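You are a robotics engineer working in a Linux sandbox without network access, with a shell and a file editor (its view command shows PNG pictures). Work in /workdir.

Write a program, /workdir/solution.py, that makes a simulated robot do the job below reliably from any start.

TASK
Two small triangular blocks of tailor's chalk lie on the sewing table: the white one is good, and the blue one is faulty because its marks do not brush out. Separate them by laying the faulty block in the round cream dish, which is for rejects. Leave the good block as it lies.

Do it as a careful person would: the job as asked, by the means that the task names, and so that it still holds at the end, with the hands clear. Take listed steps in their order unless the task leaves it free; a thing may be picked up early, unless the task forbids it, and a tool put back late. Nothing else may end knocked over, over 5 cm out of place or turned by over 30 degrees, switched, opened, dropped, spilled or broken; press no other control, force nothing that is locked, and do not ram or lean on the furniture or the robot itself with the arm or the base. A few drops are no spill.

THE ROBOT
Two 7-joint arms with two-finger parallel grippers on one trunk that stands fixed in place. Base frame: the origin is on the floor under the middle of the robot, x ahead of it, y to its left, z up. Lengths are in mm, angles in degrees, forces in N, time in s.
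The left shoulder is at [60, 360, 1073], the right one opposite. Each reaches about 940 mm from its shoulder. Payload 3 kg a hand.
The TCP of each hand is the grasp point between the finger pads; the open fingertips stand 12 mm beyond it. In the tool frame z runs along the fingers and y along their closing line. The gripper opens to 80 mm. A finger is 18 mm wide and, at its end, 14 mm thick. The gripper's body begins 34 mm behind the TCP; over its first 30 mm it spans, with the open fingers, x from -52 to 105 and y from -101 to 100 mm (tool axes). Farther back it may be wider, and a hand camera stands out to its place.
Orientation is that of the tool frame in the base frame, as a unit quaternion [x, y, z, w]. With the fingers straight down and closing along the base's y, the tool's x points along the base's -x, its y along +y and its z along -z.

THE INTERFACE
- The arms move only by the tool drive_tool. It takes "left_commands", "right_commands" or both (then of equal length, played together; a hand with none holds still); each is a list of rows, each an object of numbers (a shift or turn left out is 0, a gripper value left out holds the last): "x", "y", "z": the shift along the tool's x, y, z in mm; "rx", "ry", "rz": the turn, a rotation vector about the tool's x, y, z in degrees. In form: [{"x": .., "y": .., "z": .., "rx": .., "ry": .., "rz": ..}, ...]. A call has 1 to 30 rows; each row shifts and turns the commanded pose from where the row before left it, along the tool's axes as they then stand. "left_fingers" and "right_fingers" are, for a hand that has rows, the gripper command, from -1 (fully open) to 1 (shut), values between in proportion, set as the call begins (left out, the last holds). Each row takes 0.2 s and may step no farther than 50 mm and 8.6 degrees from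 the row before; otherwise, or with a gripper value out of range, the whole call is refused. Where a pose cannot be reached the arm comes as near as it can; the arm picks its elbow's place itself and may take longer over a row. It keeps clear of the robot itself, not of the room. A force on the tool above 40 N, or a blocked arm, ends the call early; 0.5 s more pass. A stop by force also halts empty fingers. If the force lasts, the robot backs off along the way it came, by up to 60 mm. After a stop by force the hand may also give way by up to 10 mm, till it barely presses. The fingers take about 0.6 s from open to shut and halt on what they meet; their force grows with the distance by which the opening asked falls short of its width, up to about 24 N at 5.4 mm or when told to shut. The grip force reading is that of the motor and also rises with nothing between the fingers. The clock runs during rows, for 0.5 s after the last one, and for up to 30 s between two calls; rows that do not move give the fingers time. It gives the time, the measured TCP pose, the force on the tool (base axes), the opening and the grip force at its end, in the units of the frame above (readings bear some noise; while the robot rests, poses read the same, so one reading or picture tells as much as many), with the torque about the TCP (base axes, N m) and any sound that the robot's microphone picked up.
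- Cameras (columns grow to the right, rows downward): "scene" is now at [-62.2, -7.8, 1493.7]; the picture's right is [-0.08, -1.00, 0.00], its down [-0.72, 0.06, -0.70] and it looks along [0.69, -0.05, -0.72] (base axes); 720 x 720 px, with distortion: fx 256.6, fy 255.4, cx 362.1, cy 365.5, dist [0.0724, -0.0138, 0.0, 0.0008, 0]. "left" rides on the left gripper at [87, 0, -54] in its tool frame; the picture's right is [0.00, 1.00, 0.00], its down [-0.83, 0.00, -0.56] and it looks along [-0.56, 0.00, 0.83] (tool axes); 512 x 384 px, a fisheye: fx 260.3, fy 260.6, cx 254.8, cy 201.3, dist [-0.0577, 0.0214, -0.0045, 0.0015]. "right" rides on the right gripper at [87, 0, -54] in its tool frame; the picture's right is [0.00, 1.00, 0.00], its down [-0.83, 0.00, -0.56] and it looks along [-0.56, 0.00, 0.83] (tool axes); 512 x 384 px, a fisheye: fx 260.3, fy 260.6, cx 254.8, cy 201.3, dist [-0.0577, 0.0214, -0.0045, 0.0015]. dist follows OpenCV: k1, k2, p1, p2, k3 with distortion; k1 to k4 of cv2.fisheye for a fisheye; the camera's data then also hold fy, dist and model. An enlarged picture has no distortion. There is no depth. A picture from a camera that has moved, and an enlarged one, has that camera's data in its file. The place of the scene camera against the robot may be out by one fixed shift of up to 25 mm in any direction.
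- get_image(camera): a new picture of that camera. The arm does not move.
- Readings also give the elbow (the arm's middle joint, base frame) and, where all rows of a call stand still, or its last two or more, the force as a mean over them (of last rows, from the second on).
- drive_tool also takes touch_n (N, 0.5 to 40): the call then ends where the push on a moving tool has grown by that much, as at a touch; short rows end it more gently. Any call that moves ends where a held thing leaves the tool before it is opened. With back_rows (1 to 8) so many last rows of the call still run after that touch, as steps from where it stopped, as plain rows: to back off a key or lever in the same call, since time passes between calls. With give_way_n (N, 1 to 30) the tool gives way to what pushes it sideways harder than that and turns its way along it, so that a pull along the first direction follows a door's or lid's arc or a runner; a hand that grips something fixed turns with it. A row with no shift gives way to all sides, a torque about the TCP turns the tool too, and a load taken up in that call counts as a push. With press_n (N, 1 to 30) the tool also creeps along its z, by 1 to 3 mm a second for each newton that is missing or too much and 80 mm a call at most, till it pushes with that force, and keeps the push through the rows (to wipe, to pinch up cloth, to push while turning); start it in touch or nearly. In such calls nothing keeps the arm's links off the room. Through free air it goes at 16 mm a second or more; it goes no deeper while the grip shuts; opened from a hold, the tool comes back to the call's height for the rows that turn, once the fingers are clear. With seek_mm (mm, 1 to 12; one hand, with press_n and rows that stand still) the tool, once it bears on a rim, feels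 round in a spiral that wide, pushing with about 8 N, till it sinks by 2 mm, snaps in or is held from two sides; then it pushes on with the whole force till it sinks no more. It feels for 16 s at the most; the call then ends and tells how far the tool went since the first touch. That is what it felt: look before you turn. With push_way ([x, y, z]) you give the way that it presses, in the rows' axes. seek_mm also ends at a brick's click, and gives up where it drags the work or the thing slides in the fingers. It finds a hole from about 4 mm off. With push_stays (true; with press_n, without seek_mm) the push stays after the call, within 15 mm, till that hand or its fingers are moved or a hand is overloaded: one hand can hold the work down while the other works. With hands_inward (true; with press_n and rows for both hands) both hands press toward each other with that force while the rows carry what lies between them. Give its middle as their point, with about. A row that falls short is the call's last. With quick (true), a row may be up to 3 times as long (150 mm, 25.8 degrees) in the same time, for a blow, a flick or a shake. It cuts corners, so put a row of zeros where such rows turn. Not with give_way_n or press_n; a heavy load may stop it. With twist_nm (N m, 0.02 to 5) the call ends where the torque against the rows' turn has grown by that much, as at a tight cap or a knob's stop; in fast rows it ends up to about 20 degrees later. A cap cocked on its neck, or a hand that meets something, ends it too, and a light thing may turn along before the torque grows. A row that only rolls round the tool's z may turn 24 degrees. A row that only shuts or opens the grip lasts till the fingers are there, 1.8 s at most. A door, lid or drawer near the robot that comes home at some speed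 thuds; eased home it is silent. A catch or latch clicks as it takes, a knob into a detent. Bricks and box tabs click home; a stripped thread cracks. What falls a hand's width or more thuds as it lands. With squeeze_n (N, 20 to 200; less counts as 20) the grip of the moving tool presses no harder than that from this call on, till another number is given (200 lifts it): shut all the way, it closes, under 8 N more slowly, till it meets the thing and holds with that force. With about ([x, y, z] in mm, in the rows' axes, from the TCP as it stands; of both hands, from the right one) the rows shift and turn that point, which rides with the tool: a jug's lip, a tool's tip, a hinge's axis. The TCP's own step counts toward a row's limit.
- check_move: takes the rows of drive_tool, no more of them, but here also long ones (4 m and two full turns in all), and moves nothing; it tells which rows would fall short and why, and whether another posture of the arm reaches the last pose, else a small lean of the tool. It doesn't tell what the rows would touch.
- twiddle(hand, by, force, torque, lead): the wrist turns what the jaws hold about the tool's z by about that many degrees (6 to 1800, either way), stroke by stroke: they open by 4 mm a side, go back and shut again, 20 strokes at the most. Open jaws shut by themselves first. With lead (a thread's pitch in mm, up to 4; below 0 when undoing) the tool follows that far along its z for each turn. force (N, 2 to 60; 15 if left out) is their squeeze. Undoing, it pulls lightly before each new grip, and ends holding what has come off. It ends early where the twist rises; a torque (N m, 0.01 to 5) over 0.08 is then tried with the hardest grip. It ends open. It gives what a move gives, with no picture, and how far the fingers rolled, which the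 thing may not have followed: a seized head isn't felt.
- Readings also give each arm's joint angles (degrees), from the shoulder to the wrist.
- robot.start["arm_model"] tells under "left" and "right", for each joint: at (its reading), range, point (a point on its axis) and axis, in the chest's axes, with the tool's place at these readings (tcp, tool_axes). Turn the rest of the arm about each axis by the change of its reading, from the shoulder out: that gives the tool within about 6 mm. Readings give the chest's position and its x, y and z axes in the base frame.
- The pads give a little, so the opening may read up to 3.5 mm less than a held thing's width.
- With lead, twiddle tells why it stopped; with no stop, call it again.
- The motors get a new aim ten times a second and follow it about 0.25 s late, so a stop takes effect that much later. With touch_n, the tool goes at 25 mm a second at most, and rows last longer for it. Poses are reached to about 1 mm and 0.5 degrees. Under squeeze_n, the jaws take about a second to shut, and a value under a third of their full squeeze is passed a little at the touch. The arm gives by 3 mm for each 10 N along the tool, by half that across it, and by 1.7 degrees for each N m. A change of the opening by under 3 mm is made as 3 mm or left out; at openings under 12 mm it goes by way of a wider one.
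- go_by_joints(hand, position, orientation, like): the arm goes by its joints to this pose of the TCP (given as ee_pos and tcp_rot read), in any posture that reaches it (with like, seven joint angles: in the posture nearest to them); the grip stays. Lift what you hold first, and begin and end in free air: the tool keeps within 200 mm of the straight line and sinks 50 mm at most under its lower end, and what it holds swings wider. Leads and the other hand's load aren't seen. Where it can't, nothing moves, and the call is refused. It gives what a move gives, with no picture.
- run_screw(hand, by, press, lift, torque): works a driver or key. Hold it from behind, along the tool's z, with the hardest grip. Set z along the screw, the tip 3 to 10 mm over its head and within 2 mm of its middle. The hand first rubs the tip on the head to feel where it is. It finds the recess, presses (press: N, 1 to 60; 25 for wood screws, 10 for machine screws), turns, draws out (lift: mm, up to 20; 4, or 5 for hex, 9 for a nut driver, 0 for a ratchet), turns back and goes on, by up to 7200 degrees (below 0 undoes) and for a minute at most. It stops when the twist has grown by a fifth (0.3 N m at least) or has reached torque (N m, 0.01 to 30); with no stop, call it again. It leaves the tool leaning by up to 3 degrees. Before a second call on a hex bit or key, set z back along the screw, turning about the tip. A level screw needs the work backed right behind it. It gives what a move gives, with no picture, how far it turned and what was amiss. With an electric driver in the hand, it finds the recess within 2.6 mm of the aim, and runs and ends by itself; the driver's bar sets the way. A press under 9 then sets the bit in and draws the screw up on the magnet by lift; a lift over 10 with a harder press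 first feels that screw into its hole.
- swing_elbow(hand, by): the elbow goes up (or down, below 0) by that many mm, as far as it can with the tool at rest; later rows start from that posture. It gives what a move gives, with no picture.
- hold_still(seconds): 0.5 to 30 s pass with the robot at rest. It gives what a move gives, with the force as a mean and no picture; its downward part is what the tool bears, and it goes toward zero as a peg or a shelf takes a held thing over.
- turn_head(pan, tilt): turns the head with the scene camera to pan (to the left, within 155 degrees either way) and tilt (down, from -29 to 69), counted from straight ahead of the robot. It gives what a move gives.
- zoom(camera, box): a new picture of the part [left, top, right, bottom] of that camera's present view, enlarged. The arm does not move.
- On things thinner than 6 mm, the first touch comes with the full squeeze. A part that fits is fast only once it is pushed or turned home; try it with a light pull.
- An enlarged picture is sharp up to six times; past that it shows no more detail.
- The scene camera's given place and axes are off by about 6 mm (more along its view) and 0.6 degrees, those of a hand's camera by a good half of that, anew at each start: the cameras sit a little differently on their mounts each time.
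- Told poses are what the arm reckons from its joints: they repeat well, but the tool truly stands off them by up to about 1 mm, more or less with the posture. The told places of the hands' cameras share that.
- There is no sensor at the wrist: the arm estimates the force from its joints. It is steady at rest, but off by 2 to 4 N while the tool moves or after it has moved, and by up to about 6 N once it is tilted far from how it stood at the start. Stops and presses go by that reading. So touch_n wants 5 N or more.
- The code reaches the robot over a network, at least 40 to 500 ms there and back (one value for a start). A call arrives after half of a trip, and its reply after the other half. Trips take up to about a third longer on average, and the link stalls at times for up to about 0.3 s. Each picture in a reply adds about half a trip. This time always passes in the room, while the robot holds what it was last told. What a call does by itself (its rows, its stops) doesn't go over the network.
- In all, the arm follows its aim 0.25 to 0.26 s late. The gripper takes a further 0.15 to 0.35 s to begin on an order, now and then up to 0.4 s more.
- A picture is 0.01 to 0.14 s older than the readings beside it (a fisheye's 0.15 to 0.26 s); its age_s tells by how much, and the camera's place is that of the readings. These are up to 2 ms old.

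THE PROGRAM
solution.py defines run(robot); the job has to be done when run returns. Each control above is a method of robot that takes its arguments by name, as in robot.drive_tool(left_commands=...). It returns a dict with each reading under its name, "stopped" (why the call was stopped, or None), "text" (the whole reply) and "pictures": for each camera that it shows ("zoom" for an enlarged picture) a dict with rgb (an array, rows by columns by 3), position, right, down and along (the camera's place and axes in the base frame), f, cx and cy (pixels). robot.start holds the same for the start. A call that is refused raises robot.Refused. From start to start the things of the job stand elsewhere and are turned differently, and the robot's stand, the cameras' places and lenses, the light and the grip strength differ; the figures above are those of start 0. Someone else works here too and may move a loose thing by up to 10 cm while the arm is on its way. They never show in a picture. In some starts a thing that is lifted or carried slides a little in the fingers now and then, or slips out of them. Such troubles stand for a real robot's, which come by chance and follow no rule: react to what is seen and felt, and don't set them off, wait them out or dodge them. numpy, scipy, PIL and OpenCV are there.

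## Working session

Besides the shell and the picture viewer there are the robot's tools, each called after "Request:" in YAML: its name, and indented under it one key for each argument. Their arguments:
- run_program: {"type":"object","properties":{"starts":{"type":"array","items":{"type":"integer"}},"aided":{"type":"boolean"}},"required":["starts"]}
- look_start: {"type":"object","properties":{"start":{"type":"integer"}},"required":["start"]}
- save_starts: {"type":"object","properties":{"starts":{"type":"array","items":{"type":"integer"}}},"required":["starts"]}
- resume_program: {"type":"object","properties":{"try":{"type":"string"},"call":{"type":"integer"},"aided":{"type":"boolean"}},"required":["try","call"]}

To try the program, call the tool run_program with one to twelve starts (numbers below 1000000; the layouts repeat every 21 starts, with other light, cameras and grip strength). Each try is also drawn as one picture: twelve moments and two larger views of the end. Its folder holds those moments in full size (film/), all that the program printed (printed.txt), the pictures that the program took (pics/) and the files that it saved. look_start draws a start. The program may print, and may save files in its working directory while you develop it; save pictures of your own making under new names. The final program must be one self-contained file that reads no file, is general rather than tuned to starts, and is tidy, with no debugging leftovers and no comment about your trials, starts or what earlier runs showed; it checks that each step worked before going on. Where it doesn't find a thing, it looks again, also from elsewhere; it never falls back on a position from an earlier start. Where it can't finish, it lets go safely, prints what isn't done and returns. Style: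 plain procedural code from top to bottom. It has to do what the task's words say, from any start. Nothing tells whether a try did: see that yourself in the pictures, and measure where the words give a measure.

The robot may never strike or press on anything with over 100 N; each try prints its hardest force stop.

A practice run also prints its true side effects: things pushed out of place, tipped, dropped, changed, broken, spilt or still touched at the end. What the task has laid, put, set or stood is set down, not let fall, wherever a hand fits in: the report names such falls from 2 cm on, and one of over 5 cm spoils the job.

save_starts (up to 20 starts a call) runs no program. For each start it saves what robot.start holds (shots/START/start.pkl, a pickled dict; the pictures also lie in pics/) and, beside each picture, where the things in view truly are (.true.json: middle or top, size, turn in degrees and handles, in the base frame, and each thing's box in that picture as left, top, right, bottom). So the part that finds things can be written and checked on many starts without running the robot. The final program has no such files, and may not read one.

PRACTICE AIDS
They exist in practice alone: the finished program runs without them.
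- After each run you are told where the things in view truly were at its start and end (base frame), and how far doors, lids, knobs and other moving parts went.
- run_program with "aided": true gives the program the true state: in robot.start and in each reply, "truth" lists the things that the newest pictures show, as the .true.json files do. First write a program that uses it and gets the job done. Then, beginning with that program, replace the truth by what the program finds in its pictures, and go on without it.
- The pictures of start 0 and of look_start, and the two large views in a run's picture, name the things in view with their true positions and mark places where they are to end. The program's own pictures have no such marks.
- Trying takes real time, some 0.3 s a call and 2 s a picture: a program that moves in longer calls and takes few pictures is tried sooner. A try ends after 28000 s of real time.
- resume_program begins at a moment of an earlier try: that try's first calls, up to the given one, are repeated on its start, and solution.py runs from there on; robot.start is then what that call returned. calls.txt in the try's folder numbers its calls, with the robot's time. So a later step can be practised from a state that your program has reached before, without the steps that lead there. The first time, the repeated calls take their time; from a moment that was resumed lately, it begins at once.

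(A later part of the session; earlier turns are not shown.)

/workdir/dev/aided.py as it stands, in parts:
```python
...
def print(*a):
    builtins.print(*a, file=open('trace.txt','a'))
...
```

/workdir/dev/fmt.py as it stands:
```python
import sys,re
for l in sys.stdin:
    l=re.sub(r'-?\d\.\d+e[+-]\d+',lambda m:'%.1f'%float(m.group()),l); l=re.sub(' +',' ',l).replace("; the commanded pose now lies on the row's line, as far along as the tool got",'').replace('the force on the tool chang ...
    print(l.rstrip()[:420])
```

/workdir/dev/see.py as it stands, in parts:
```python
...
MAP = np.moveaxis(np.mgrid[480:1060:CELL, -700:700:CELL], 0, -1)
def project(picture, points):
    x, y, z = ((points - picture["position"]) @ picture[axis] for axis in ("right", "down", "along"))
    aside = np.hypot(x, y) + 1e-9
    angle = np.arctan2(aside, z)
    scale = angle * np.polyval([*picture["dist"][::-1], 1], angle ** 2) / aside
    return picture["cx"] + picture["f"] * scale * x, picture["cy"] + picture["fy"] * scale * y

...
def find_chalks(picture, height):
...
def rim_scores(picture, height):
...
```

```bash
cd /workdir; sed -n 7,14p runs/008_start38/trace.txt | python3 dev/fmt.py; sed -n 7,13p runs/008_start2/trace.txt | python3 dev/fmt.py
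cat >> dev/see.py <<'E'
from scipy.spatial.transform import Rotation
PAD_OUTLINE = np.array([(9, 40, 12), (9, 50, 12), (9, 50, -3), (9, 40, -12)],float)
def camera_offset(picture, tcp, turn):
    points, outward = [], []
    for a, b in zip(PAD_OUTLINE, PAD_OUTLINE[1:]):
        for mirror in ([1, 1, 1], [1, -1, 1]):
            points += list(np.linspace(a, b, 7)[1:-1] * mirror)
            outward += [np.cross([1, 0, 0], b - a) / np.linalg.norm(b - a) * mirror] * 5
    points, outward = tcp + turn.apply(points), turn.apply(outward)
    grey = np.log(cv2.GaussianBlur(picture["rgb"].mean(axis=2), (0, 0), 0.8) + 10)
    best = np.zeros(3)
    for step, count in ((1.0, 13), (0.2, 5)):
        span = slice(-count, count + 1)
        offsets = best + step * np.mgrid[span, span, span].reshape(3, -1).T
        seen = points - turn.apply(offsets)[:, None]
        outside, inside = (ndimage.map_coordinates(grey, project(picture, seen + side * outward)[::-1], order=1) for side in (0.8, -0.8))
        sc=np.tanh(outside - inside).mean(axis=1)
        best = offsets[sc.argmax()]
    return best, sc.max()
E
cat > dev/plot.py <<'E'
import numpy as np,cv2
def scatter(x,y,c,title):
    im=np.full((340,460,3),255,np.uint8); lo=np.array([x.min(),y.min()]);hi=np.array([x.max(),y.max()])
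    f=lambda a,b:(int(45+400*(a-lo[0])/(hi[0]-lo[0])),int(315-290*(b-lo[1])/(hi[1]-lo[1])))
    for t in np.linspace(0,1,6):
        a,b=lo+t*(hi-lo);cv2.line(im,f(a,lo[1]),f(a,hi[1]),(220,)*3);cv2.line(im,f(lo[0],b),f(hi[0],b),(220,)*3)
        cv2.putText(im,'%.3g'%a,(f(a,b)[0]-15,332),0,.38,0);cv2.putText(im,'%.3g'%b,(0,f(a,b)[1]),0,.38,0)
    for a,b,k in zip(x,y,c): cv2.circle(im,f(a,b),2 if k==2 else 1,[(255,0,0),(0,160,255),(0,0,0),(0,180,0)][int(k)],-1)
    cv2.putText(im,title,(60,15),0,.5,0);return im
E
cat > dev/m4.py <<'E'
import pickle,sys,json,time,glob; sys.path.insert(0,'dev')
from see import *
from plot import *
np.set_printoptions(precision=1,suppress=True,linewidth=200)
A=[];Dd=[];S=[]
for s in range(80):
    d=pickle.load(open(f'shots/{s}/start.pkl','rb'))
    th=json.load(open(f'shots/{s}/pics/000_scene.true.json'))['things'][:3]
    for c in('left','right'): S.append((d['pictures'][c],[np.array(t['centre'][:2]) for t in th],None))
for f in sorted(glob.glob('runs/008*/log.pkl'))+['runs/006_start0/log.pkl']:
    off={}
    for l in pickle.load(open(f,'rb')):
        h=l['hand'];turn=Rotation.from_quat(l['now'][h+'_tcp_rot'])
        if h not in off: off[h],sc=camera_offset(l['pic'],np.array(l['now'][h+'_ee_pos']),turn)
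        p=dict(l['pic'],position=l['pic']['position']+turn.apply(off[h]))
        S.append((p,[l['blue'],l['dish'],l['white']],l))
E={}
for p,th,l in S:
    F=find_chalks(p,753.5)
    ind=np.hypot(*(th[0]-th[1]))<40
    for r in F:
        e=[np.hypot(*(r[:2]-th[i])) for i in(0,2)]
        if l and l['tag'] in('lifted','carry') and e[1]>25 and e[0]<100: continue
        A.append([*r,3*ind if e[0]<25 else 1 if e[1]<25 else 2,l is not None])
    sc=rim_scores(p,783); far=np.linalg.norm(MAP-th[1],axis=2)>25
    Dd.append([sc[~far].max(),sc[far].max(),l is not None])
    if l:
        g=[r for r in F if np.hypot(*(r[:2]-th[0]))<20 and r[4]>.33]
        r=min(g,key=lambda r:abs(r[3]-1100)) if g else np.full(12,np.nan)
        E.setdefault(l['tag'],[]).append([*(r[:2]-th[0]),(r[2]-l['corner']+60)%120-60,*(MAP[~far][sc[~far].argmax()]-th[1]),sc[~far].max()*10])
for k in('hover','low','astride','carry','after'):print(k,*np.array(E[k])[:,(slice(3,6) if k=='carry' else slice(0,6) if k=='after' else slice(0,3))])
A=np.array(A);Dd=np.array(Dd);col=A[:,12]
g=(A[:,4]>.3)&(A[:,5]<.3)&(A[:,6]<.2);h=g&(A[:,13]>0)
ims=[scatter(A[:,4],A[:,5],col,'tri, elong'),scatter(A[:,4],np.minimum(A[:,6],.26),col,'tri, spread'),
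scatter((A[:,10]-A[:,8])[g],A[g,8],col[g],'tint contrast, red contrast'),scatter(A[g,11],A[g,8],col[g],'tint vs ref, red contrast'),
scatter(A[h,3],A[h,4],col[h],'area, tri (runs)'),scatter(*Dd.T,'rim true, false')]
cv2.imwrite('dev/b.png',np.vstack([np.hstack(ims[:3]),np.hstack(ims[3:])]))
E
time python3 dev/m4.py
```

```text
19.5 right [747.8 -48.1 740. 32. 0. ] -> [747.9 -48.2 750.4 31.9 0. ] [-0.1, -1.6, 1.0] 60.0 stopped in row 16 (right hand): TOUCH
20.8 right [747.8 -48.1 751.9 32. 0. ] -> [747.6 -48.3 751.7 31.9 0. ] [-0.1, -0.7, 0.8] 60.0 None
fingers 37.0 38.0 [-0.2, -0.6, 0.8] None
25.6 right [747.8 -48.1 796.4 32. 0. ] -> [747.5 -48. 796.8 31.9 0. ] [0.1, -0.1, 0.1] 37.0 None
27.7 right [ 779. -249. 796.4 8.8 0. ] -> [ 756.5 -103.5 797.5 25.9 0.1] [0.7, -0.6, 0.4] 0.0 stopped in row 4 (right hand): the held thing left the tool; the commanded pose is now the measured one
30.3 right [ 756.5 -103.5 870.4 25.9 0.1] -> [ 756.4 -104.0 870.5 25.9 0.1] [-0.2, -0.5, -0.3] 0.0 None
fingers 80.0 0.0 [-0.2, -0.5, -0.3] None
{'left': np.float64(43.3208271006192), 'right': np.float64(0.8571859983892032)}
18.0 right [729.9 128.4 740. 12. 15. ] -> [730.6 128.8 750.2 12. 15. ] [1.4, 2.2, 0.2] 60.1 stopped in row 18 (right hand): TOUCH
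19.0 right [729.9 128.4 751.7 12. 15. ] -> [729.8 127.9 751.4 12. 15. ] [0.9, 3.2, -0.2] 60.1 None
fingers 37.0 41.4 [0.8, 3.3, -0.3] None
22.8 right [729.9 128.4 796.2 12. 15. ] -> [730. 128. 796.7 12. 15. ] [2.3, 0.6, -0.2] 37.0 None
30.4 right [ 727. -480. 796.2 -10.2 0. ] -> [ 724.7 -480.2 794.5 -10.3 0.3] [0.3, 2.6, 0.0] 37.0 None
33.3 right [ 727. -480. 765.2 -10.2 0. ] -> [ 727.3 -479.8 765.3 -10.2 -0.3] [3.2, 2.1, -0.6] 37.0 None
fingers 44.9 0.1 [3.2, 2.0, -0.4] None
hover [-3.2  0.4  0.1] [-0.7 -1.1  0.7] [-2.2 -0.5  0.4] [-0.3 -1.2  0.7] [-2.1 -0.8 -0.8] [-3.1 -0.4  0.2] [-2.3 -0.2 -0.7] [-2.1  1.3 -0.1] [-1.3 -0.7  0.6]
low [-4.3  0.9  2.3] [-1.5  0.2  4.5] [-1.7 -1.7  3.2] [-4.2 -0.9  5.1] [-1.   0.4  0.1] [-3.1 -0.1 -1.8] [-2.5  1.  -0.3] [nan nan nan] [-1.8  0.   1.3]
astride [-4.6  1.   3.5] [-1.3 -0.3  4.5] [-2.9 -1.4  7.3] [-3.5 -0.4  4.2] [-2.2  0.1 -2.3] [-2.7  0.4 -1.7] [-2.7  1.  -1.3] [nan nan nan] [-1.7  0.1  1.6]
carry [-4.   3.   6.5] [-3.5 -2.   3.8] [-3.5  1.   6.3] [-5.5  0.5  4.2] [-6.5  3.5  5.8] [-5.   0.5  3.3] [-5.5  1.   4.1] [-4.5 -1.   3.9]
after [ 0.7 -0.2  0.7 -4.   1.5  8.1] [ 2.1 -0.5  0.1 -3.5 -0.5  8.1] [ 0.4 -1.2  0.2 -3.5  1.   7.6] [ 1.2 -0.7  0.5 -4.   0.5  7.6] [-2.8  0.  -0.2 -5.   2.   8.1] [ 0.3  1.5 -0.5 -5.   0.5  7.9] [ 0.7 -2.1 -0.9 -5.5 -0.5  8.2] [-2.7  0.2  0.1 -4.5  2.   7.2] [ 2.7  1.2 -0.2 -2.5 -0.5  8.1]
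real	0m32.409s
user	0m33.816s
sys	0m4.113s
```

View /workdir/dev/b.png

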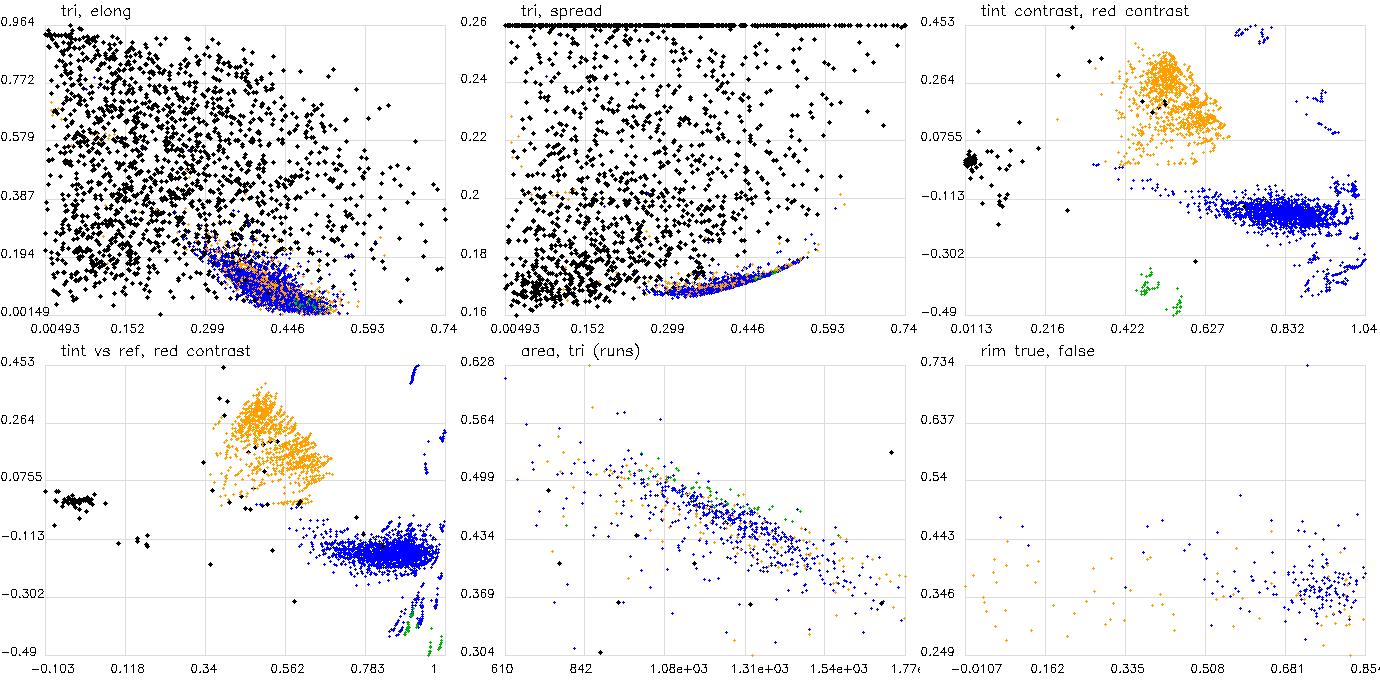

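```bash
cd /workdir; cat > dev/m5.py <<'E'
import pickle,sys,json,time,glob; sys.path.insert(0,'dev')
import see
from see import *
from PIL import Image
np.set_printoptions(precision=2,suppress=True,linewidth=200)
logs=[pickle.load(open(f,'rb')) for f in sorted(glob.glob('runs/008*/log.pkl'))+['runs/006_start0/log.pkl']]
P0=see.PAD_OUTLINE.copy()
see.CELL=.75
loc=np.moveaxis(np.mgrid[-90:90:.75,-90:90:.75],0,-1)
for dz in(0,-1,-2):
    see.PAD_OUTLINE=P0+[0,0,dz];S=[]
    for L in logs:
        off={}
        for l in L:
            h=l['hand'];turn=Rotation.from_quat(l['now'][h+'_tcp_rot'])
            if h not in off: off[h],sc=camera_offset(l['pic'],np.array(l['now'][h+'_ee_pos']),turn)
            S.append((dict(l['pic'],position=l['pic']['position']+turn.apply(off[h])),l,turn))
    print('dz',dz)
    for tag in('hover','low','astride'):
        E=[]
        for p,l,turn in S:
            if l['tag']!=tag: continue
            see.MAP=loc+l['blue'];g=[r for r in find_chalks(p,753.5) if np.hypot(*(r[:2]-l['blue']))<20 and r[4]>.33]
            if g: r=min(g,key=lambda r:abs(r[3]-1100));E.append([*turn.inv().apply([*(r[:2]-l['blue']),0])[:2],np.median([r[3] for r in g])])
        print(' ',tag,np.mean(E,0),np.std(E,0))
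    for z in(778,780,782):
        for tag in('carry','after'):
            E=[]
            for p,l,turn in S:
                if l['tag']!=tag or np.hypot(*(l['dish']-l['now'][l['hand']+'_ee_pos'][:2]))>30: continue
                see.MAP=loc+l['dish'];b=[]
                for see.DISH_RADIUS in np.arange(53,62,.5):
                    sc=rim_scores(p,z);b.append([sc.max(),see.DISH_RADIUS,*turn.inv().apply([*loc.reshape(-1,2)[sc.argmax()],0])[:2]])
                E.append(max(b))
            print(' ',z,tag,np.mean(E,0),np.std(E,0))
rows=[]
for i in(0,2,4,5):
    rows.append(np.hstack([cv2.resize([l for l in logs[i] if l['tag']==t][-1]['pic']['rgb'],(320,240),interpolation=cv2.INTER_AREA) for t in('survey','hover','astride','carry','after')]))
Image.fromarray(np.vstack(rows)).save('dev/b.png')
E
python3 dev/m5.py
```

```text
dz 0
  hover [   1.94   -0.23 1180.22] [ 0.9   0.75 15.89]
  low [   2.54    0.31 1309.39] [ 1.08  0.72 32.19]
  astride [   2.08    1.   1310.47] [  1.69   1.82 202.44]
  778 carry [ 0.53 61.   -2.58 -0.25] [0.09 0.53 0.9  0.63]
  778 after [ 0.85 59.14  0.27 -0.32] [0.01 0.23 0.65 0.78]
  780 carry [ 0.54 59.36 -0.23 -0.36] [0.1  0.69 1.18 0.65]
  780 after [ 0.85 58.43  1.32 -0.15] [0.01 0.17 0.84 0.81]
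  782 carry [ 0.54 57.93  2.17 -0.36] [0.09 0.62 0.9  0.52]
  782 after [ 0.85 57.57  2.58 -0.04] [0.01 0.17 0.58 0.99]
dz -1
  hover [   1.45   -0.2  1194.75] [ 0.91  0.76 16.85]
  low [   1.18    0.31 1350.32] [ 1.    0.73 34.52]
  astride [   0.      1.15 1360.38] [  1.34   1.57 212.79]
  778 carry [ 0.52 61.36 -3.15 -0.36] [0.1  0.23 0.76 0.71]
  778 after [ 0.85 59.57 -0.3  -0.04] [0.01 0.17 0.58 0.83]
  780 carry [ 0.54 60.21 -1.18 -0.33] [0.09 0.59 1.2  0.66]
  780 after [ 0.85 58.71  1.11 -0.12] [0.01 0.25 0.75 0.81]
  782 carry [ 0.53 58.64  1.03 -0.4 ] [0.1  0.58 1.08 0.64]
  782 after [ 0.85 58.    2.11 -0.25] [0.01 0.   0.83 0.85]
dz -2
  hover [   0.92   -0.19 1213.12] [ 0.9   0.79 16.75]
  low [  -0.38    0.43 1391.73] [ 0.6   0.72 38.32]
  astride [  -1.76    1.18 1407.84] [  1.3    1.41 222.93]
  778 carry [ 0.48 61.43 -3.24 -0.4 ] [0.12 0.17 0.34 0.87]
  778 after [ 0.85 59.93 -0.64 -0.11] [0.01 0.17 0.83 0.9 ]
  780 carry [ 0.53 61.   -2.33 -0.26] [0.09 0.53 1.16 0.71]
  780 after [ 0.85 59.14  0.36 -0.36] [0.01 0.23 0.66 0.86]
  782 carry [ 0.54 59.29  0.   -0.35] [0.1  0.7  1.25 0.63]
  782 after [ 0.85 58.43  1.41 -0.19] [0.01 0.17 0.91 0.89]
```

View /workdir/dev/b.png

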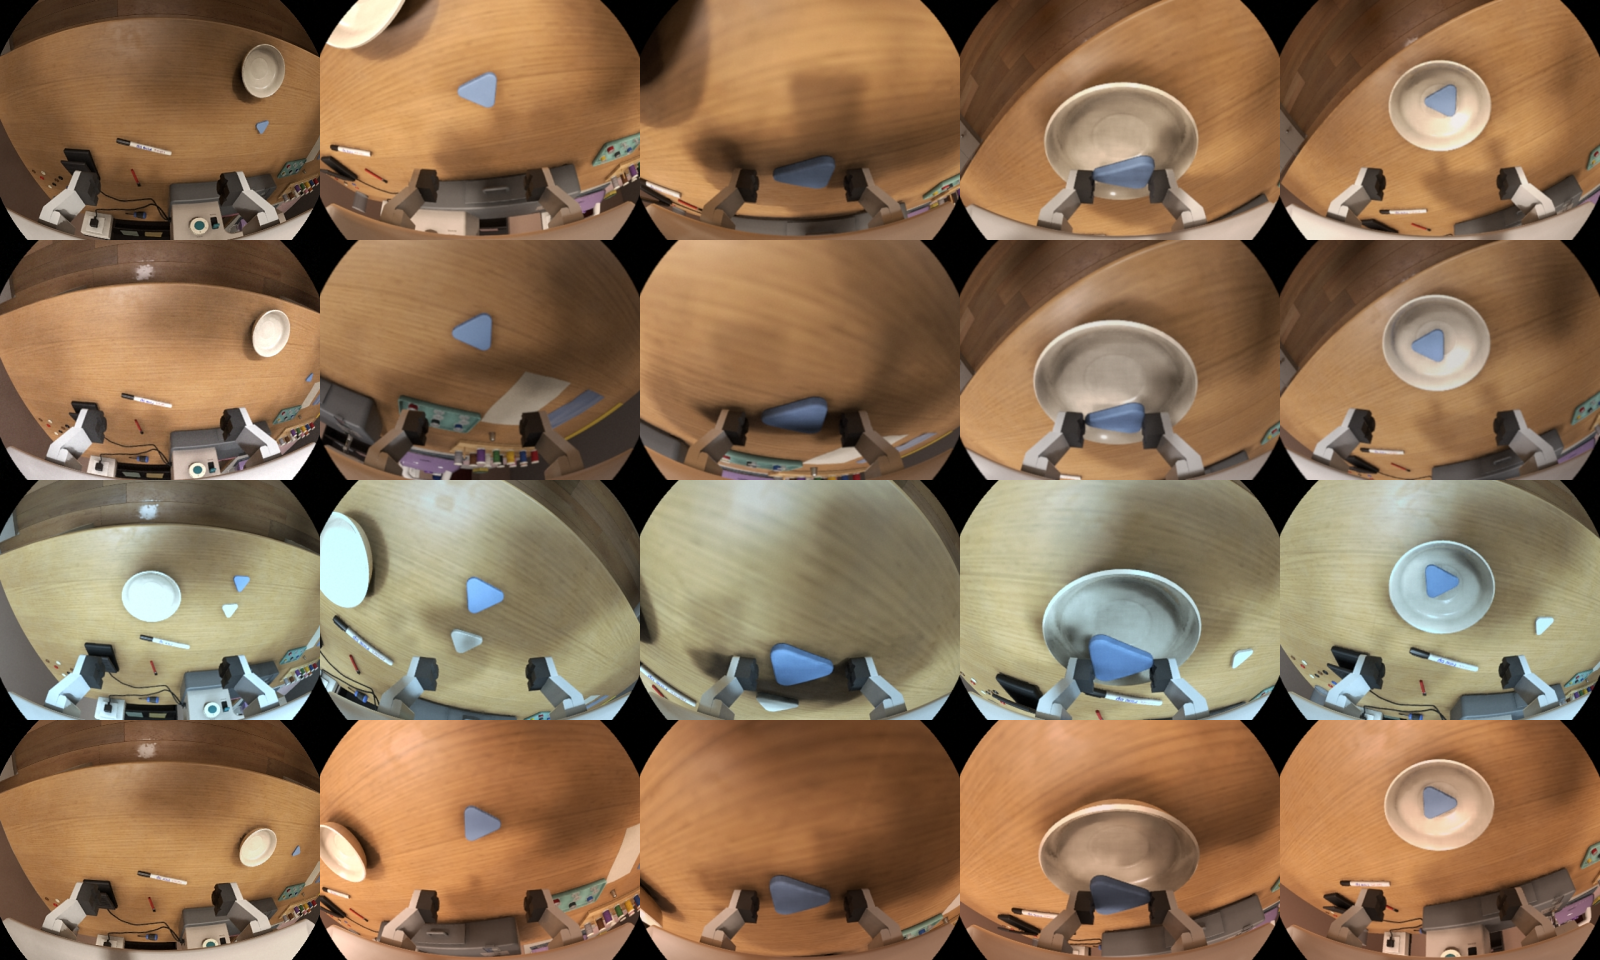

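```bash
cd /workdir; cat > main.py <<'E'
"""Lay the faulty blue tailor's chalk in the reject dish and leave the white one as it lies.

Lengths are in mm and angles in degrees. A hand's pose is the place and height of its
fingertips, its yaw about the vertical, and its lean about the fingers' closing line,
which keeps both tips level. `job` holds the robot, its latest readings and what was seen.
"""

import cv2
import numpy as np
from numpy.linalg import norm
from scipy.ndimage import map_coordinates
from scipy.spatial.transform import Rotation

# The things.
CHALK_WIDTH = 39.0         # from a flat side to the opposite corner
CHALK_RADIUS = 23.5        # from the middle to a corner
CHALK_HEIGHT = 7.0
CHALK_AREA = 1100.0
DISH_RADIUS = 58.5
DISH_RIM = 30.0            # height of the rim's outer edge
DISH_HEIGHT = 34.0
DISH_FLOOR = 7.0
DISH_LEDGE = 12.0          # height of the step round the floor; fingers opened below it would wedge

# The robot.
SIDE = {"left": 1, "right": -1}
FINGERS_DOWN = Rotation.from_quat([0, 1, 0, 0])
ARM_LENGTH = 719.0         # from shoulder to wrist, stretched
WRIST_BACK, WRIST_ASIDE = 207.0, 88.0
WIDE_OPEN, GRASP_OPENING, RELEASE_OPENING = 80.0, 58.0, 45.0
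PAD_OUTLINE = np.array([(9, 40, 12), (9, 50, 12), (9, 50, -3), (9, 40, -12)], float)
FINGER_POINTS = np.array([(x, side * (GRASP_OPENING / 2 + y), z) for x in (-9, 9) for side in (-1, 1)
                          for y, z in ((0, 12), (15, 12), (16, -4), (27, -20))])
BODY_POINTS = np.array([(x, y, -34) for x in np.linspace(-52, 105, 13)
                        for y in np.linspace(-101, 101, 15) if x < 55 or abs(y) < 30])

# Heights of the fingertips over the table.
HOVER, CARRY, LOW, GRASP = 95.0, 46.0, 15.0, 1.5

# Fingertip places of the left hand in the base frame; the right hand's are mirrored.
VIEWPOINTS = [(700, 230, 990), (620, 160, 1020), (760, 330, 1000), (670, 470, 980)]
PARKED = (500, 450, 1020)

# The grid on which pictures are laid out as seen from above.
CELL = 1.5
GRID = np.moveaxis(np.mgrid[480:1040:CELL, -700:700:CELL], 0, -1)


# ---------------------------------------------------------------- moving

def direction(angle):
    return np.array([np.cos(np.radians(angle)), np.sin(np.radians(angle))])


def shoulder(hand):
    return np.array([60.0, 360.0 * SIDE[hand], 1073.0])


def bearing(hand, place):
    x, y = place[:2] - shoulder(hand)[:2]
    return np.degrees(np.arctan2(y, x))


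def tool_pose(tip, yaw, lean):
    """TCP and tool rotation that put the lowest part of the pads on either side of tip."""
    turn = Rotation.from_euler("yz", [-lean, yaw], degrees=True) * FINGERS_DOWN
    sine = np.sin(np.radians(lean))
    corner_drop = (9 - 10 * abs(sine)) * abs(sine)
    return tip - turn.apply([10 * sine, 0, 12]) + [0, 0, corner_drop], turn


def read_tool(job, hand):
    return np.array(job["now"][hand + "_ee_pos"]), Rotation.from_quat(job["now"][hand + "_tcp_rot"])


def read_hand(job, hand):
    """The hand's tip, yaw and lean, with the yaw inside the range of the last joint."""
    tcp, turn = read_tool(job, hand)
    axes = turn.as_matrix()
    lowest = bearing(hand, tcp) - 45 * SIDE[hand] - 180
    yaw = lowest + (np.degrees(np.arctan2(-axes[0, 1], axes[1, 1])) - lowest) % 360
    lean = -np.degrees(np.arcsin(axes[2, 0]))
    return tcp - tool_pose(np.zeros(3), yaw, lean)[0], yaw, lean


def move(job, hand, tip, yaw, lean, step=35, **options):
    """Drive the fingertips straight to tip, step mm a row. False if the move was stopped."""
    start, end = np.hstack(read_hand(job, hand)), np.hstack([tip, yaw, lean])
    count = 1 + int(max(norm((end - start)[:3]) / step, norm((end - start)[3:]) / 7))
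    tcp, turn = read_tool(job, hand)
    rows = []
    for pose in np.linspace(start, end, count + 1)[1:]:
        next_tcp, next_turn = tool_pose(pose[:3], *pose[3:])
        change = [*turn.inv().apply(next_tcp - tcp), *(turn.inv() * next_turn).as_rotvec(degrees=True)]
        rows.append(dict(zip(("x", "y", "z", "rx", "ry", "rz"), map(float, change))))
        tcp, turn = next_tcp, next_turn
    rows.append({})
    for first in range(0, len(rows), 30):
        job["now"] = job["robot"].drive_tool(**{hand + "_commands": rows[first:first + 30]}, **options)
        if job["now"]["stopped"]:
            return False
    return True


def over(job, place, height):
    return np.append(place[:2], job["table"] + height)


def rise(job, hand, height):
    """Lift the hand straight up, if it is lower than that height."""
    tip, yaw, lean = read_hand(job, hand)
    if tip[2] < job["table"] + height:
        move(job, hand, over(job, tip, height), yaw, lean, step=12)


def feel_down(job, hand, place, lowest, yaw, lean):
    """Creep down to a light touch. Gives its height over the table, or None if there is none."""
    if move(job, hand, over(job, place, lowest), yaw, lean, step=1.2, touch_n=6):
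        return None
    return read_hand(job, hand)[0][2] - job["table"]


def set_fingers(job, hand, opening):
    job["now"] = job["robot"].drive_tool(
        **{hand + "_commands": [{}], hand + "_fingers": 1 - 2 * opening / WIDE_OPEN})


def holding(job, hand):
    return job["now"][hand + "_opening"] > CHALK_HEIGHT / 2 and job["now"][hand + "_gripper_force"] > 5


# ---------------------------------------------------------------- seeing

def project(picture, points):
    """Columns and rows of base-frame points in a hand camera's fisheye picture."""
    x, y, z = ((points - picture["position"]) @ picture[axis] for axis in ("right", "down", "along"))
    aside = np.hypot(x, y) + 1e-9
    angle = np.arctan2(aside, z)
    scale = angle * np.polyval([*picture["dist"][::-1], 1], angle ** 2) / aside
    return picture["cx"] + picture["f"] * scale * x, picture["cy"] + picture["fy"] * scale * y


def log_colours(picture):
    """Colours on a log scale, where exposure and colour cast drop out of differences."""
    return np.log(cv2.GaussianBlur(picture["rgb"].astype(np.float32), (0, 0), 0.6) + 10)


def camera_offset(picture, tcp, turn):
    """How far the camera sits from its told place (tool axes), by the outline of the open pads."""
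    points, outward = [], []
    for a, b in zip(PAD_OUTLINE, PAD_OUTLINE[1:]):
        for mirror in ([1, 1, 1], [1, -1, 1]):
            points += list(np.linspace(a, b, 7)[1:-1] * mirror)
            outward += [np.cross([1, 0, 0], b - a) / norm(b - a) * mirror] * 5
    points, outward = tcp + turn.apply(points), turn.apply(outward)
    grey = log_colours(picture).mean(axis=2)
    best = np.zeros(3)
    for step, span in ((1.0, slice(-14, 15)), (0.2, slice(-5, 6))):
        offsets = best + step * np.mgrid[span, span, span].reshape(3, -1).T
        shifted = points - turn.apply(offsets)[:, None]
        outside, inside = (map_coordinates(grey, project(picture, shifted + gap * outward)[::-1], order=1)
                           for gap in (0.8, -0.8))
        best = offsets[np.tanh(outside - inside).sum(axis=1).argmax()]
    return best


def take_picture(job, hand):
    """A picture with the camera's place corrected. A hand's first one needs it wide open."""
    picture = job["robot"].get_image(camera=hand)["pictures"][hand]
    tcp, turn = read_tool(job, hand)
    if hand not in job["offsets"]:
        job["offsets"][hand] = camera_offset(picture, tcp, turn)
    return dict(picture, position=picture["position"] + turn.apply(job["offsets"][hand]))


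def top_view(picture, z):
    columns, rows = np.float32(project(picture, np.insert(GRID, 2, z, axis=2)))
    return cv2.remap(log_colours(picture), columns, rows, cv2.INTER_LINEAR,
                     borderMode=cv2.BORDER_REPLICATE)


def tint_over_table(picture, view):
    """How much bluer each cell of a view is than the wood that fills most of the picture."""
    colours = log_colours(picture)[picture["rgb"][..., 0] > 60]
    return view[..., 2] - view[..., 0] - np.percentile(colours[:, 2] - colours[:, 0], 40)


def fit_triangle(points):
    """Middle, direction of a corner, and the share of points outside a chalk's shape of that area."""
    middle = points.mean(axis=0)
    corner = np.degrees(np.angle(np.sum(((points - middle) @ [1, 1j]) ** 3))) / 3
    to_side = (CHALK_WIDTH - CHALK_RADIUS) * np.sqrt(len(points) * CELL ** 2 / CHALK_AREA)
    past_middle = (middle - points) @ direction(corner + np.array([0, 120, 240]))
    return middle, corner, np.mean(past_middle.max(axis=1) > to_side)


def find_chalks(picture, z):
    """All patches that keep a chalk's size and shape over several tint thresholds."""
    view = top_view(picture, z + CHALK_HEIGHT / 2)
    tint = tint_over_table(picture, view)
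    patches = []
    for threshold in np.arange(0.12, 1.0, 0.05):
        mask = cv2.morphologyEx(np.uint8(tint > threshold), cv2.MORPH_OPEN, np.ones((3, 3)))
        _, labels, stats, _ = cv2.connectedComponentsWithStats(mask)
        size = stats[:, cv2.CC_STAT_AREA] * CELL ** 2 / CHALK_AREA
        for label in np.flatnonzero((size > 0.65) & (size < 1.65)):
            cells = labels == label
            middle, corner, misfit = fit_triangle(GRID[cells])
            if misfit < 0.075:
                patches.append((middle, corner, cells))
    chalks = []
    while patches:
        same = [patch for patch in patches if norm(patch[0] - patches[0][0]) < 12]
        patches = [patch for patch in patches if norm(patch[0] - same[0][0]) >= 12]
        middle, corner, cells = same[len(same) // 2]
        around = abs(norm(GRID - middle, axis=2) - CHALK_RADIUS - 8) < 5
        darkness = np.median(view[around, 0]) - np.median(view[cells, 0])
        if len(same) > 1 and np.median(tint[cells]) - np.median(tint[around]) > 0.25:
            chalks.append({"place": middle, "corner": corner,
                           "blueness": np.median(tint[cells]) + np.clip(darkness / 2, -0.05, 0.1)})
    return chalks


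def rim_match(picture, z):
    """For each cell, how well a pale disc of the dish's size, at that height, is centred on it."""
    view = top_view(picture, z)
    tint = tint_over_table(picture, view)
    slopes = np.array(np.gradient(cv2.GaussianBlur(tint + view[..., 2] / 2, (0, 0), 0.7)))
    slopes /= np.hypot(*slopes) + 0.03
    reach = int(DISH_RADIUS / CELL) + 3
    spokes = CELL * np.mgrid[-reach:reach + 1, -reach:reach + 1]
    ring = np.exp(-((np.hypot(*spokes) - DISH_RADIUS) / CELL) ** 2)
    disc = np.hypot(*spokes) < DISH_RADIUS - 4
    inward = -spokes * ring / (ring.sum() * DISH_RADIUS)
    edge = sum(cv2.filter2D(slope, -1, kernel) for slope, kernel in zip(slopes, inward))
    return edge * cv2.filter2D(np.float32(tint > 0.1), -1, disc / disc.sum())


def find_dish(pictures, tables):
    """The dish's place, and the one of these table heights that it fits best. None if not seen."""
    best, found = 0, None
    for table in tables:
        matches = np.array([rim_match(picture, table + DISH_RIM) for picture in pictures])
        total = matches.sum(axis=0) * (matches.max(axis=0) > 0.42)
        if total.max() > best:
            best, found = total.max(), (GRID.reshape(-1, 2)[total.argmax()], table)
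    return found


def note_chalks(job, pictures):
    """Note the blocks that the pictures show. True if the blue one is among them."""
    chalks = [chalk for picture in pictures for chalk in find_chalks(picture, job["table"])]
    chalks.sort(key=lambda chalk: chalk["blueness"])
    blue_seen = bool(chalks) and chalks[-1]["blueness"] > 0.76
    if blue_seen:
        job["blue"], job["corner"] = chalks[-1]["place"], chalks[-1]["corner"]
        chalks = [chalk for chalk in chalks if norm(chalk["place"] - job["blue"]) > CHALK_RADIUS]
    if chalks:
        job["white"] = chalks[0]["place"]
    return blue_seen


def note_dish(job, picture):
    """Note the dish. True if the picture shows it."""
    found = find_dish([picture], job["table"] + np.array([-2.5, 0, 2.5]))
    if found:
        job["dish"] = found[0]
    return bool(found)
E
cat > dev/m6.py <<'E'
import pickle,sys,json,time,glob; sys.path[:0]=['dev','.']
from main import *
from plot import *
np.set_printoptions(precision=1,suppress=True,linewidth=200)
A=[];Dd=[];S=[];T=[]
def cal(p,now,h,off):
    turn=Rotation.from_quat(now[h+'_tcp_rot'])
    if h not in off: off[h]=camera_offset(p,np.array(now[h+'_ee_pos']),turn)
    return dict(p,position=p['position']+turn.apply(off[h]))
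for s in range(80):
    d=pickle.load(open(f'shots/{s}/start.pkl','rb'))
    th=json.load(open(f'shots/{s%21}/pics/000_scene.true.json'))['things'][:3]
    for c in('left','right'): S.append((cal(d['pictures'][c],d,c,{}),[np.array(t['centre'][:2]) for t in th],dict(tag='start'),(s,c)))
for f in sorted(glob.glob('runs/008*/log.pkl'))+['runs/006_start0/log.pkl','runs/006_start9/log.pkl']:
    off={}
    for i,l in enumerate(pickle.load(open(f,'rb'))[:13]):
        S.append((cal(l['pic'],l['now'],l['hand'],off),[l['blue'],l['dish'],l['white']],l,(f,i)))
        if i==1: t=time.time();r=find_dish([S[-2][0],S[-1][0]],np.arange(738,763,2));T.append((r[1],*(r[0]-l['dish']),time.time()-t))
print(*np.array(T))
n={}
for p,th,l,name in S:
    F=find_chalks(p,750.7);ind=norm(th[0]-th[1])<40;k=n.setdefault(l['tag'],[0,0,0,0]);k[0]+=1
    for r in F:
        e=[norm(r['place']-th[i]) for i in(0,2)]
        c=3*ind if e[0]<25 else 1 if e[1]<25 else 2
        A.append([r['blueness'],norm(r['place']-p['position'][:2]),c]);k[1+c%3]+=1
        if c==2:print('false',name,l['tag'],r)
    sc=np.max([rim_match(p,780.7+z) for z in(-2.5,0,2.5)],0); far=norm(GRID-th[1],axis=2)>25
    Dd.append([sc[~far].max(),sc[far].max(),{'start':0,'carry':2,'after':3}.get(l['tag'],1)])
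print(n)
cv2.imwrite('dev/b.png',np.hstack([scatter(*np.array(A).T,'blueness, range'),scatter(*np.array(Dd).T,'rim true, false')]))
E
time python3 dev/m6.py
```

```text
[752.   -2.5   0.    1.4] [750.   -2.   -0.5   1.4] [750.   -3.5  -0.5   1.4] [754.   -1.    0.5   1.4] [748.   -2.    0.5   1.4] [750.   -4.   -2.    1.5] [752.   -1.5  -1.    1.5] [754.   -3.    2.5   1.4]
{'start': [160, 155, 129, 0], 'survey': [16, 15, 12, 0], 'hover': [11, 11, 6, 0], 'low': [11, 10, 1, 0], 'astride': [11, 10, 1, 0], 'lifted': [11, 1, 1, 0], 'carry': [10, 1, 2, 0], 'after': [9, 9, 4, 0]}
real	1m22.690s
user	1m20.294s
sys	0m5.897s
```

View /workdir/dev/b.png

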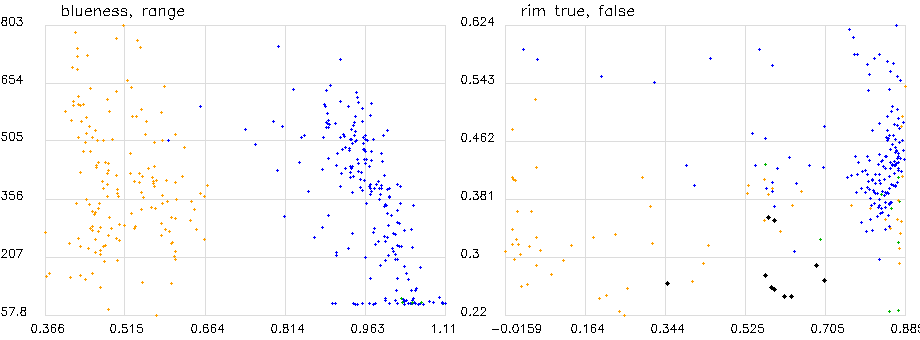

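```bash
cd /workdir; python3 - <<'E'
s=open('main.py').read()
a=s.index('def rim_match'); b=s.index('def note_chalks')
s=s[:a]+'''def find_rim(picture, z):
    """The best pale disc of the dish's size at height z: the share of its rim in sight, and its middle."""
    view = top_view(picture, z)
    tint = tint_over_table(picture, view)
    slopes = np.array(np.gradient(cv2.GaussianBlur(tint + view[..., 2] / 2, (0, 0), 1.0)))
    slopes /= np.hypot(*slopes) + 0.015
    reach = int(DISH_RADIUS / CELL) + 3
    spokes = CELL * np.mgrid[-reach:reach + 1, -reach:reach + 1]
    ring = np.exp(-((np.hypot(*spokes) - DISH_RADIUS) / CELL) ** 2)
    votes = -sum(cv2.filter2D(slope, -1, kernel) for slope, kernel in zip(slopes, spokes * ring))
    outward = direction(np.arange(0, 360, 3))
    discs = []
    for _ in range(4):
        cell = np.unravel_index(votes.argmax(), votes.shape)
        inside = norm(GRID - GRID[cell], axis=2) < DISH_RADIUS
        votes[inside] = 0
        rim = np.array(cell)[:, None] + outward * DISH_RADIUS / CELL
        edge = np.array([map_coordinates(slope, rim, order=1) for slope in slopes])
        falling = -np.sum(edge * outward, axis=0)
        share = np.mean(falling * (falling > 0.98 * np.hypot(*edge)))
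        discs.append((share * (np.median(tint[inside]) > 0.1), GRID[cell]))
    return max(discs, key=lambda disc: disc[0])


'''+s[b:]
open('main.py','w').write(s)
s=open('dev/m6.py').read()
s=s[:s.index("        if i==1")]+'''
bad=[]
for p,th,l,name in S:
    R=[(*find_rim(p,780.7+z),z) for z in((-2.5,0,2.5) if l['tag']!='start' else (0,))];sc,c,z=max(R,key=lambda r:r[0]);e=norm(c-th[1])
    Dd.append([sc,min(e,20),{'start':0,'carry':2,'after':3}.get(l['tag'],1)])
    if l['tag']=='carry':print(np.array([r[0]*100 for r in R]),c-th[1],end='; ')
    if (e>20 and sc>.3) or (l['tag']=='carry' and sc<.45): bad.append(cv2.circle(p['rgb'].copy(),np.int32(project(p,np.append(c,780))),6,(255,0,0),-1)[::2,::2,::-1])
    if l['tag']=='survey' and sc>.5:
        Z=np.arange(-12,13,3);q=np.array([find_rim(p,780.7+z)[0] for z in Z]);T.append(q*100)
print();print(np.int32(T))
bad=(bad+[np.zeros((192,256,3),np.uint8)]*8)[:8]
cv2.imwrite('dev/b.png',np.hstack([np.pad(scatter(*np.array(Dd).T,'share, error'),((0,44),(0,0),(0,0))),np.vstack([np.hstack(bad[:4]),np.hstack(bad[4:])])]))
'''
open('dev/m7.py','w').write(s)
E
time python3 dev/m7.py
```

```text
[68.7 75.1 61.6] [-2.5  1.5]; [57.6 62.4 54.1] [-2.  -0.5]; [61.5 72.4 66.7] [-2.  -0.5]; [62.9 68.2 62.8] [-1. -1.]; [55.3 56.  50.3] [-3.5  0.5]; [52.4 58.4 55.6] [-2. -1.]; [57.8 62.9 48.6] [-2.5 -0.5]; [53.8 60.5 61. ] [-1.5  0.5]; [37.7 40.9 40.7] [-3.   2.5]; [53.5 59.3 59.4] [-1.5  1. ]; 
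[[75 85 91 92 93 93 93 92 90]
 [75 86 92 93 93 93 92 85 75]
 [55 58 59 61 60 61 60 61 58]
 [72 88 91 92 93 89 89 80 69]
 [85 87 90 92 92 92 92 91 88]
 [81 89 90 92 93 93 92 91 86]
 [84 88 91 92 93 93 92 92 87]
 [58 60 61 61 60 62 61 61 58]
 [81 86 89 91 91 91 90 88 82]
 [89 90 92 92 93 92 92 91 89]
 [90 90 92 93 93 92 91 86 79]
 [62 74 80 84 88 89 91 89 87]
 [79 90 92 93 94 93 92 82 74]
 [71 79 81 84 85 89 89 89 88]
 [67 79 86 91 93 93 93 92 90]]
real	0m44.594s
user	0m41.623s
sys	0m3.630s
```

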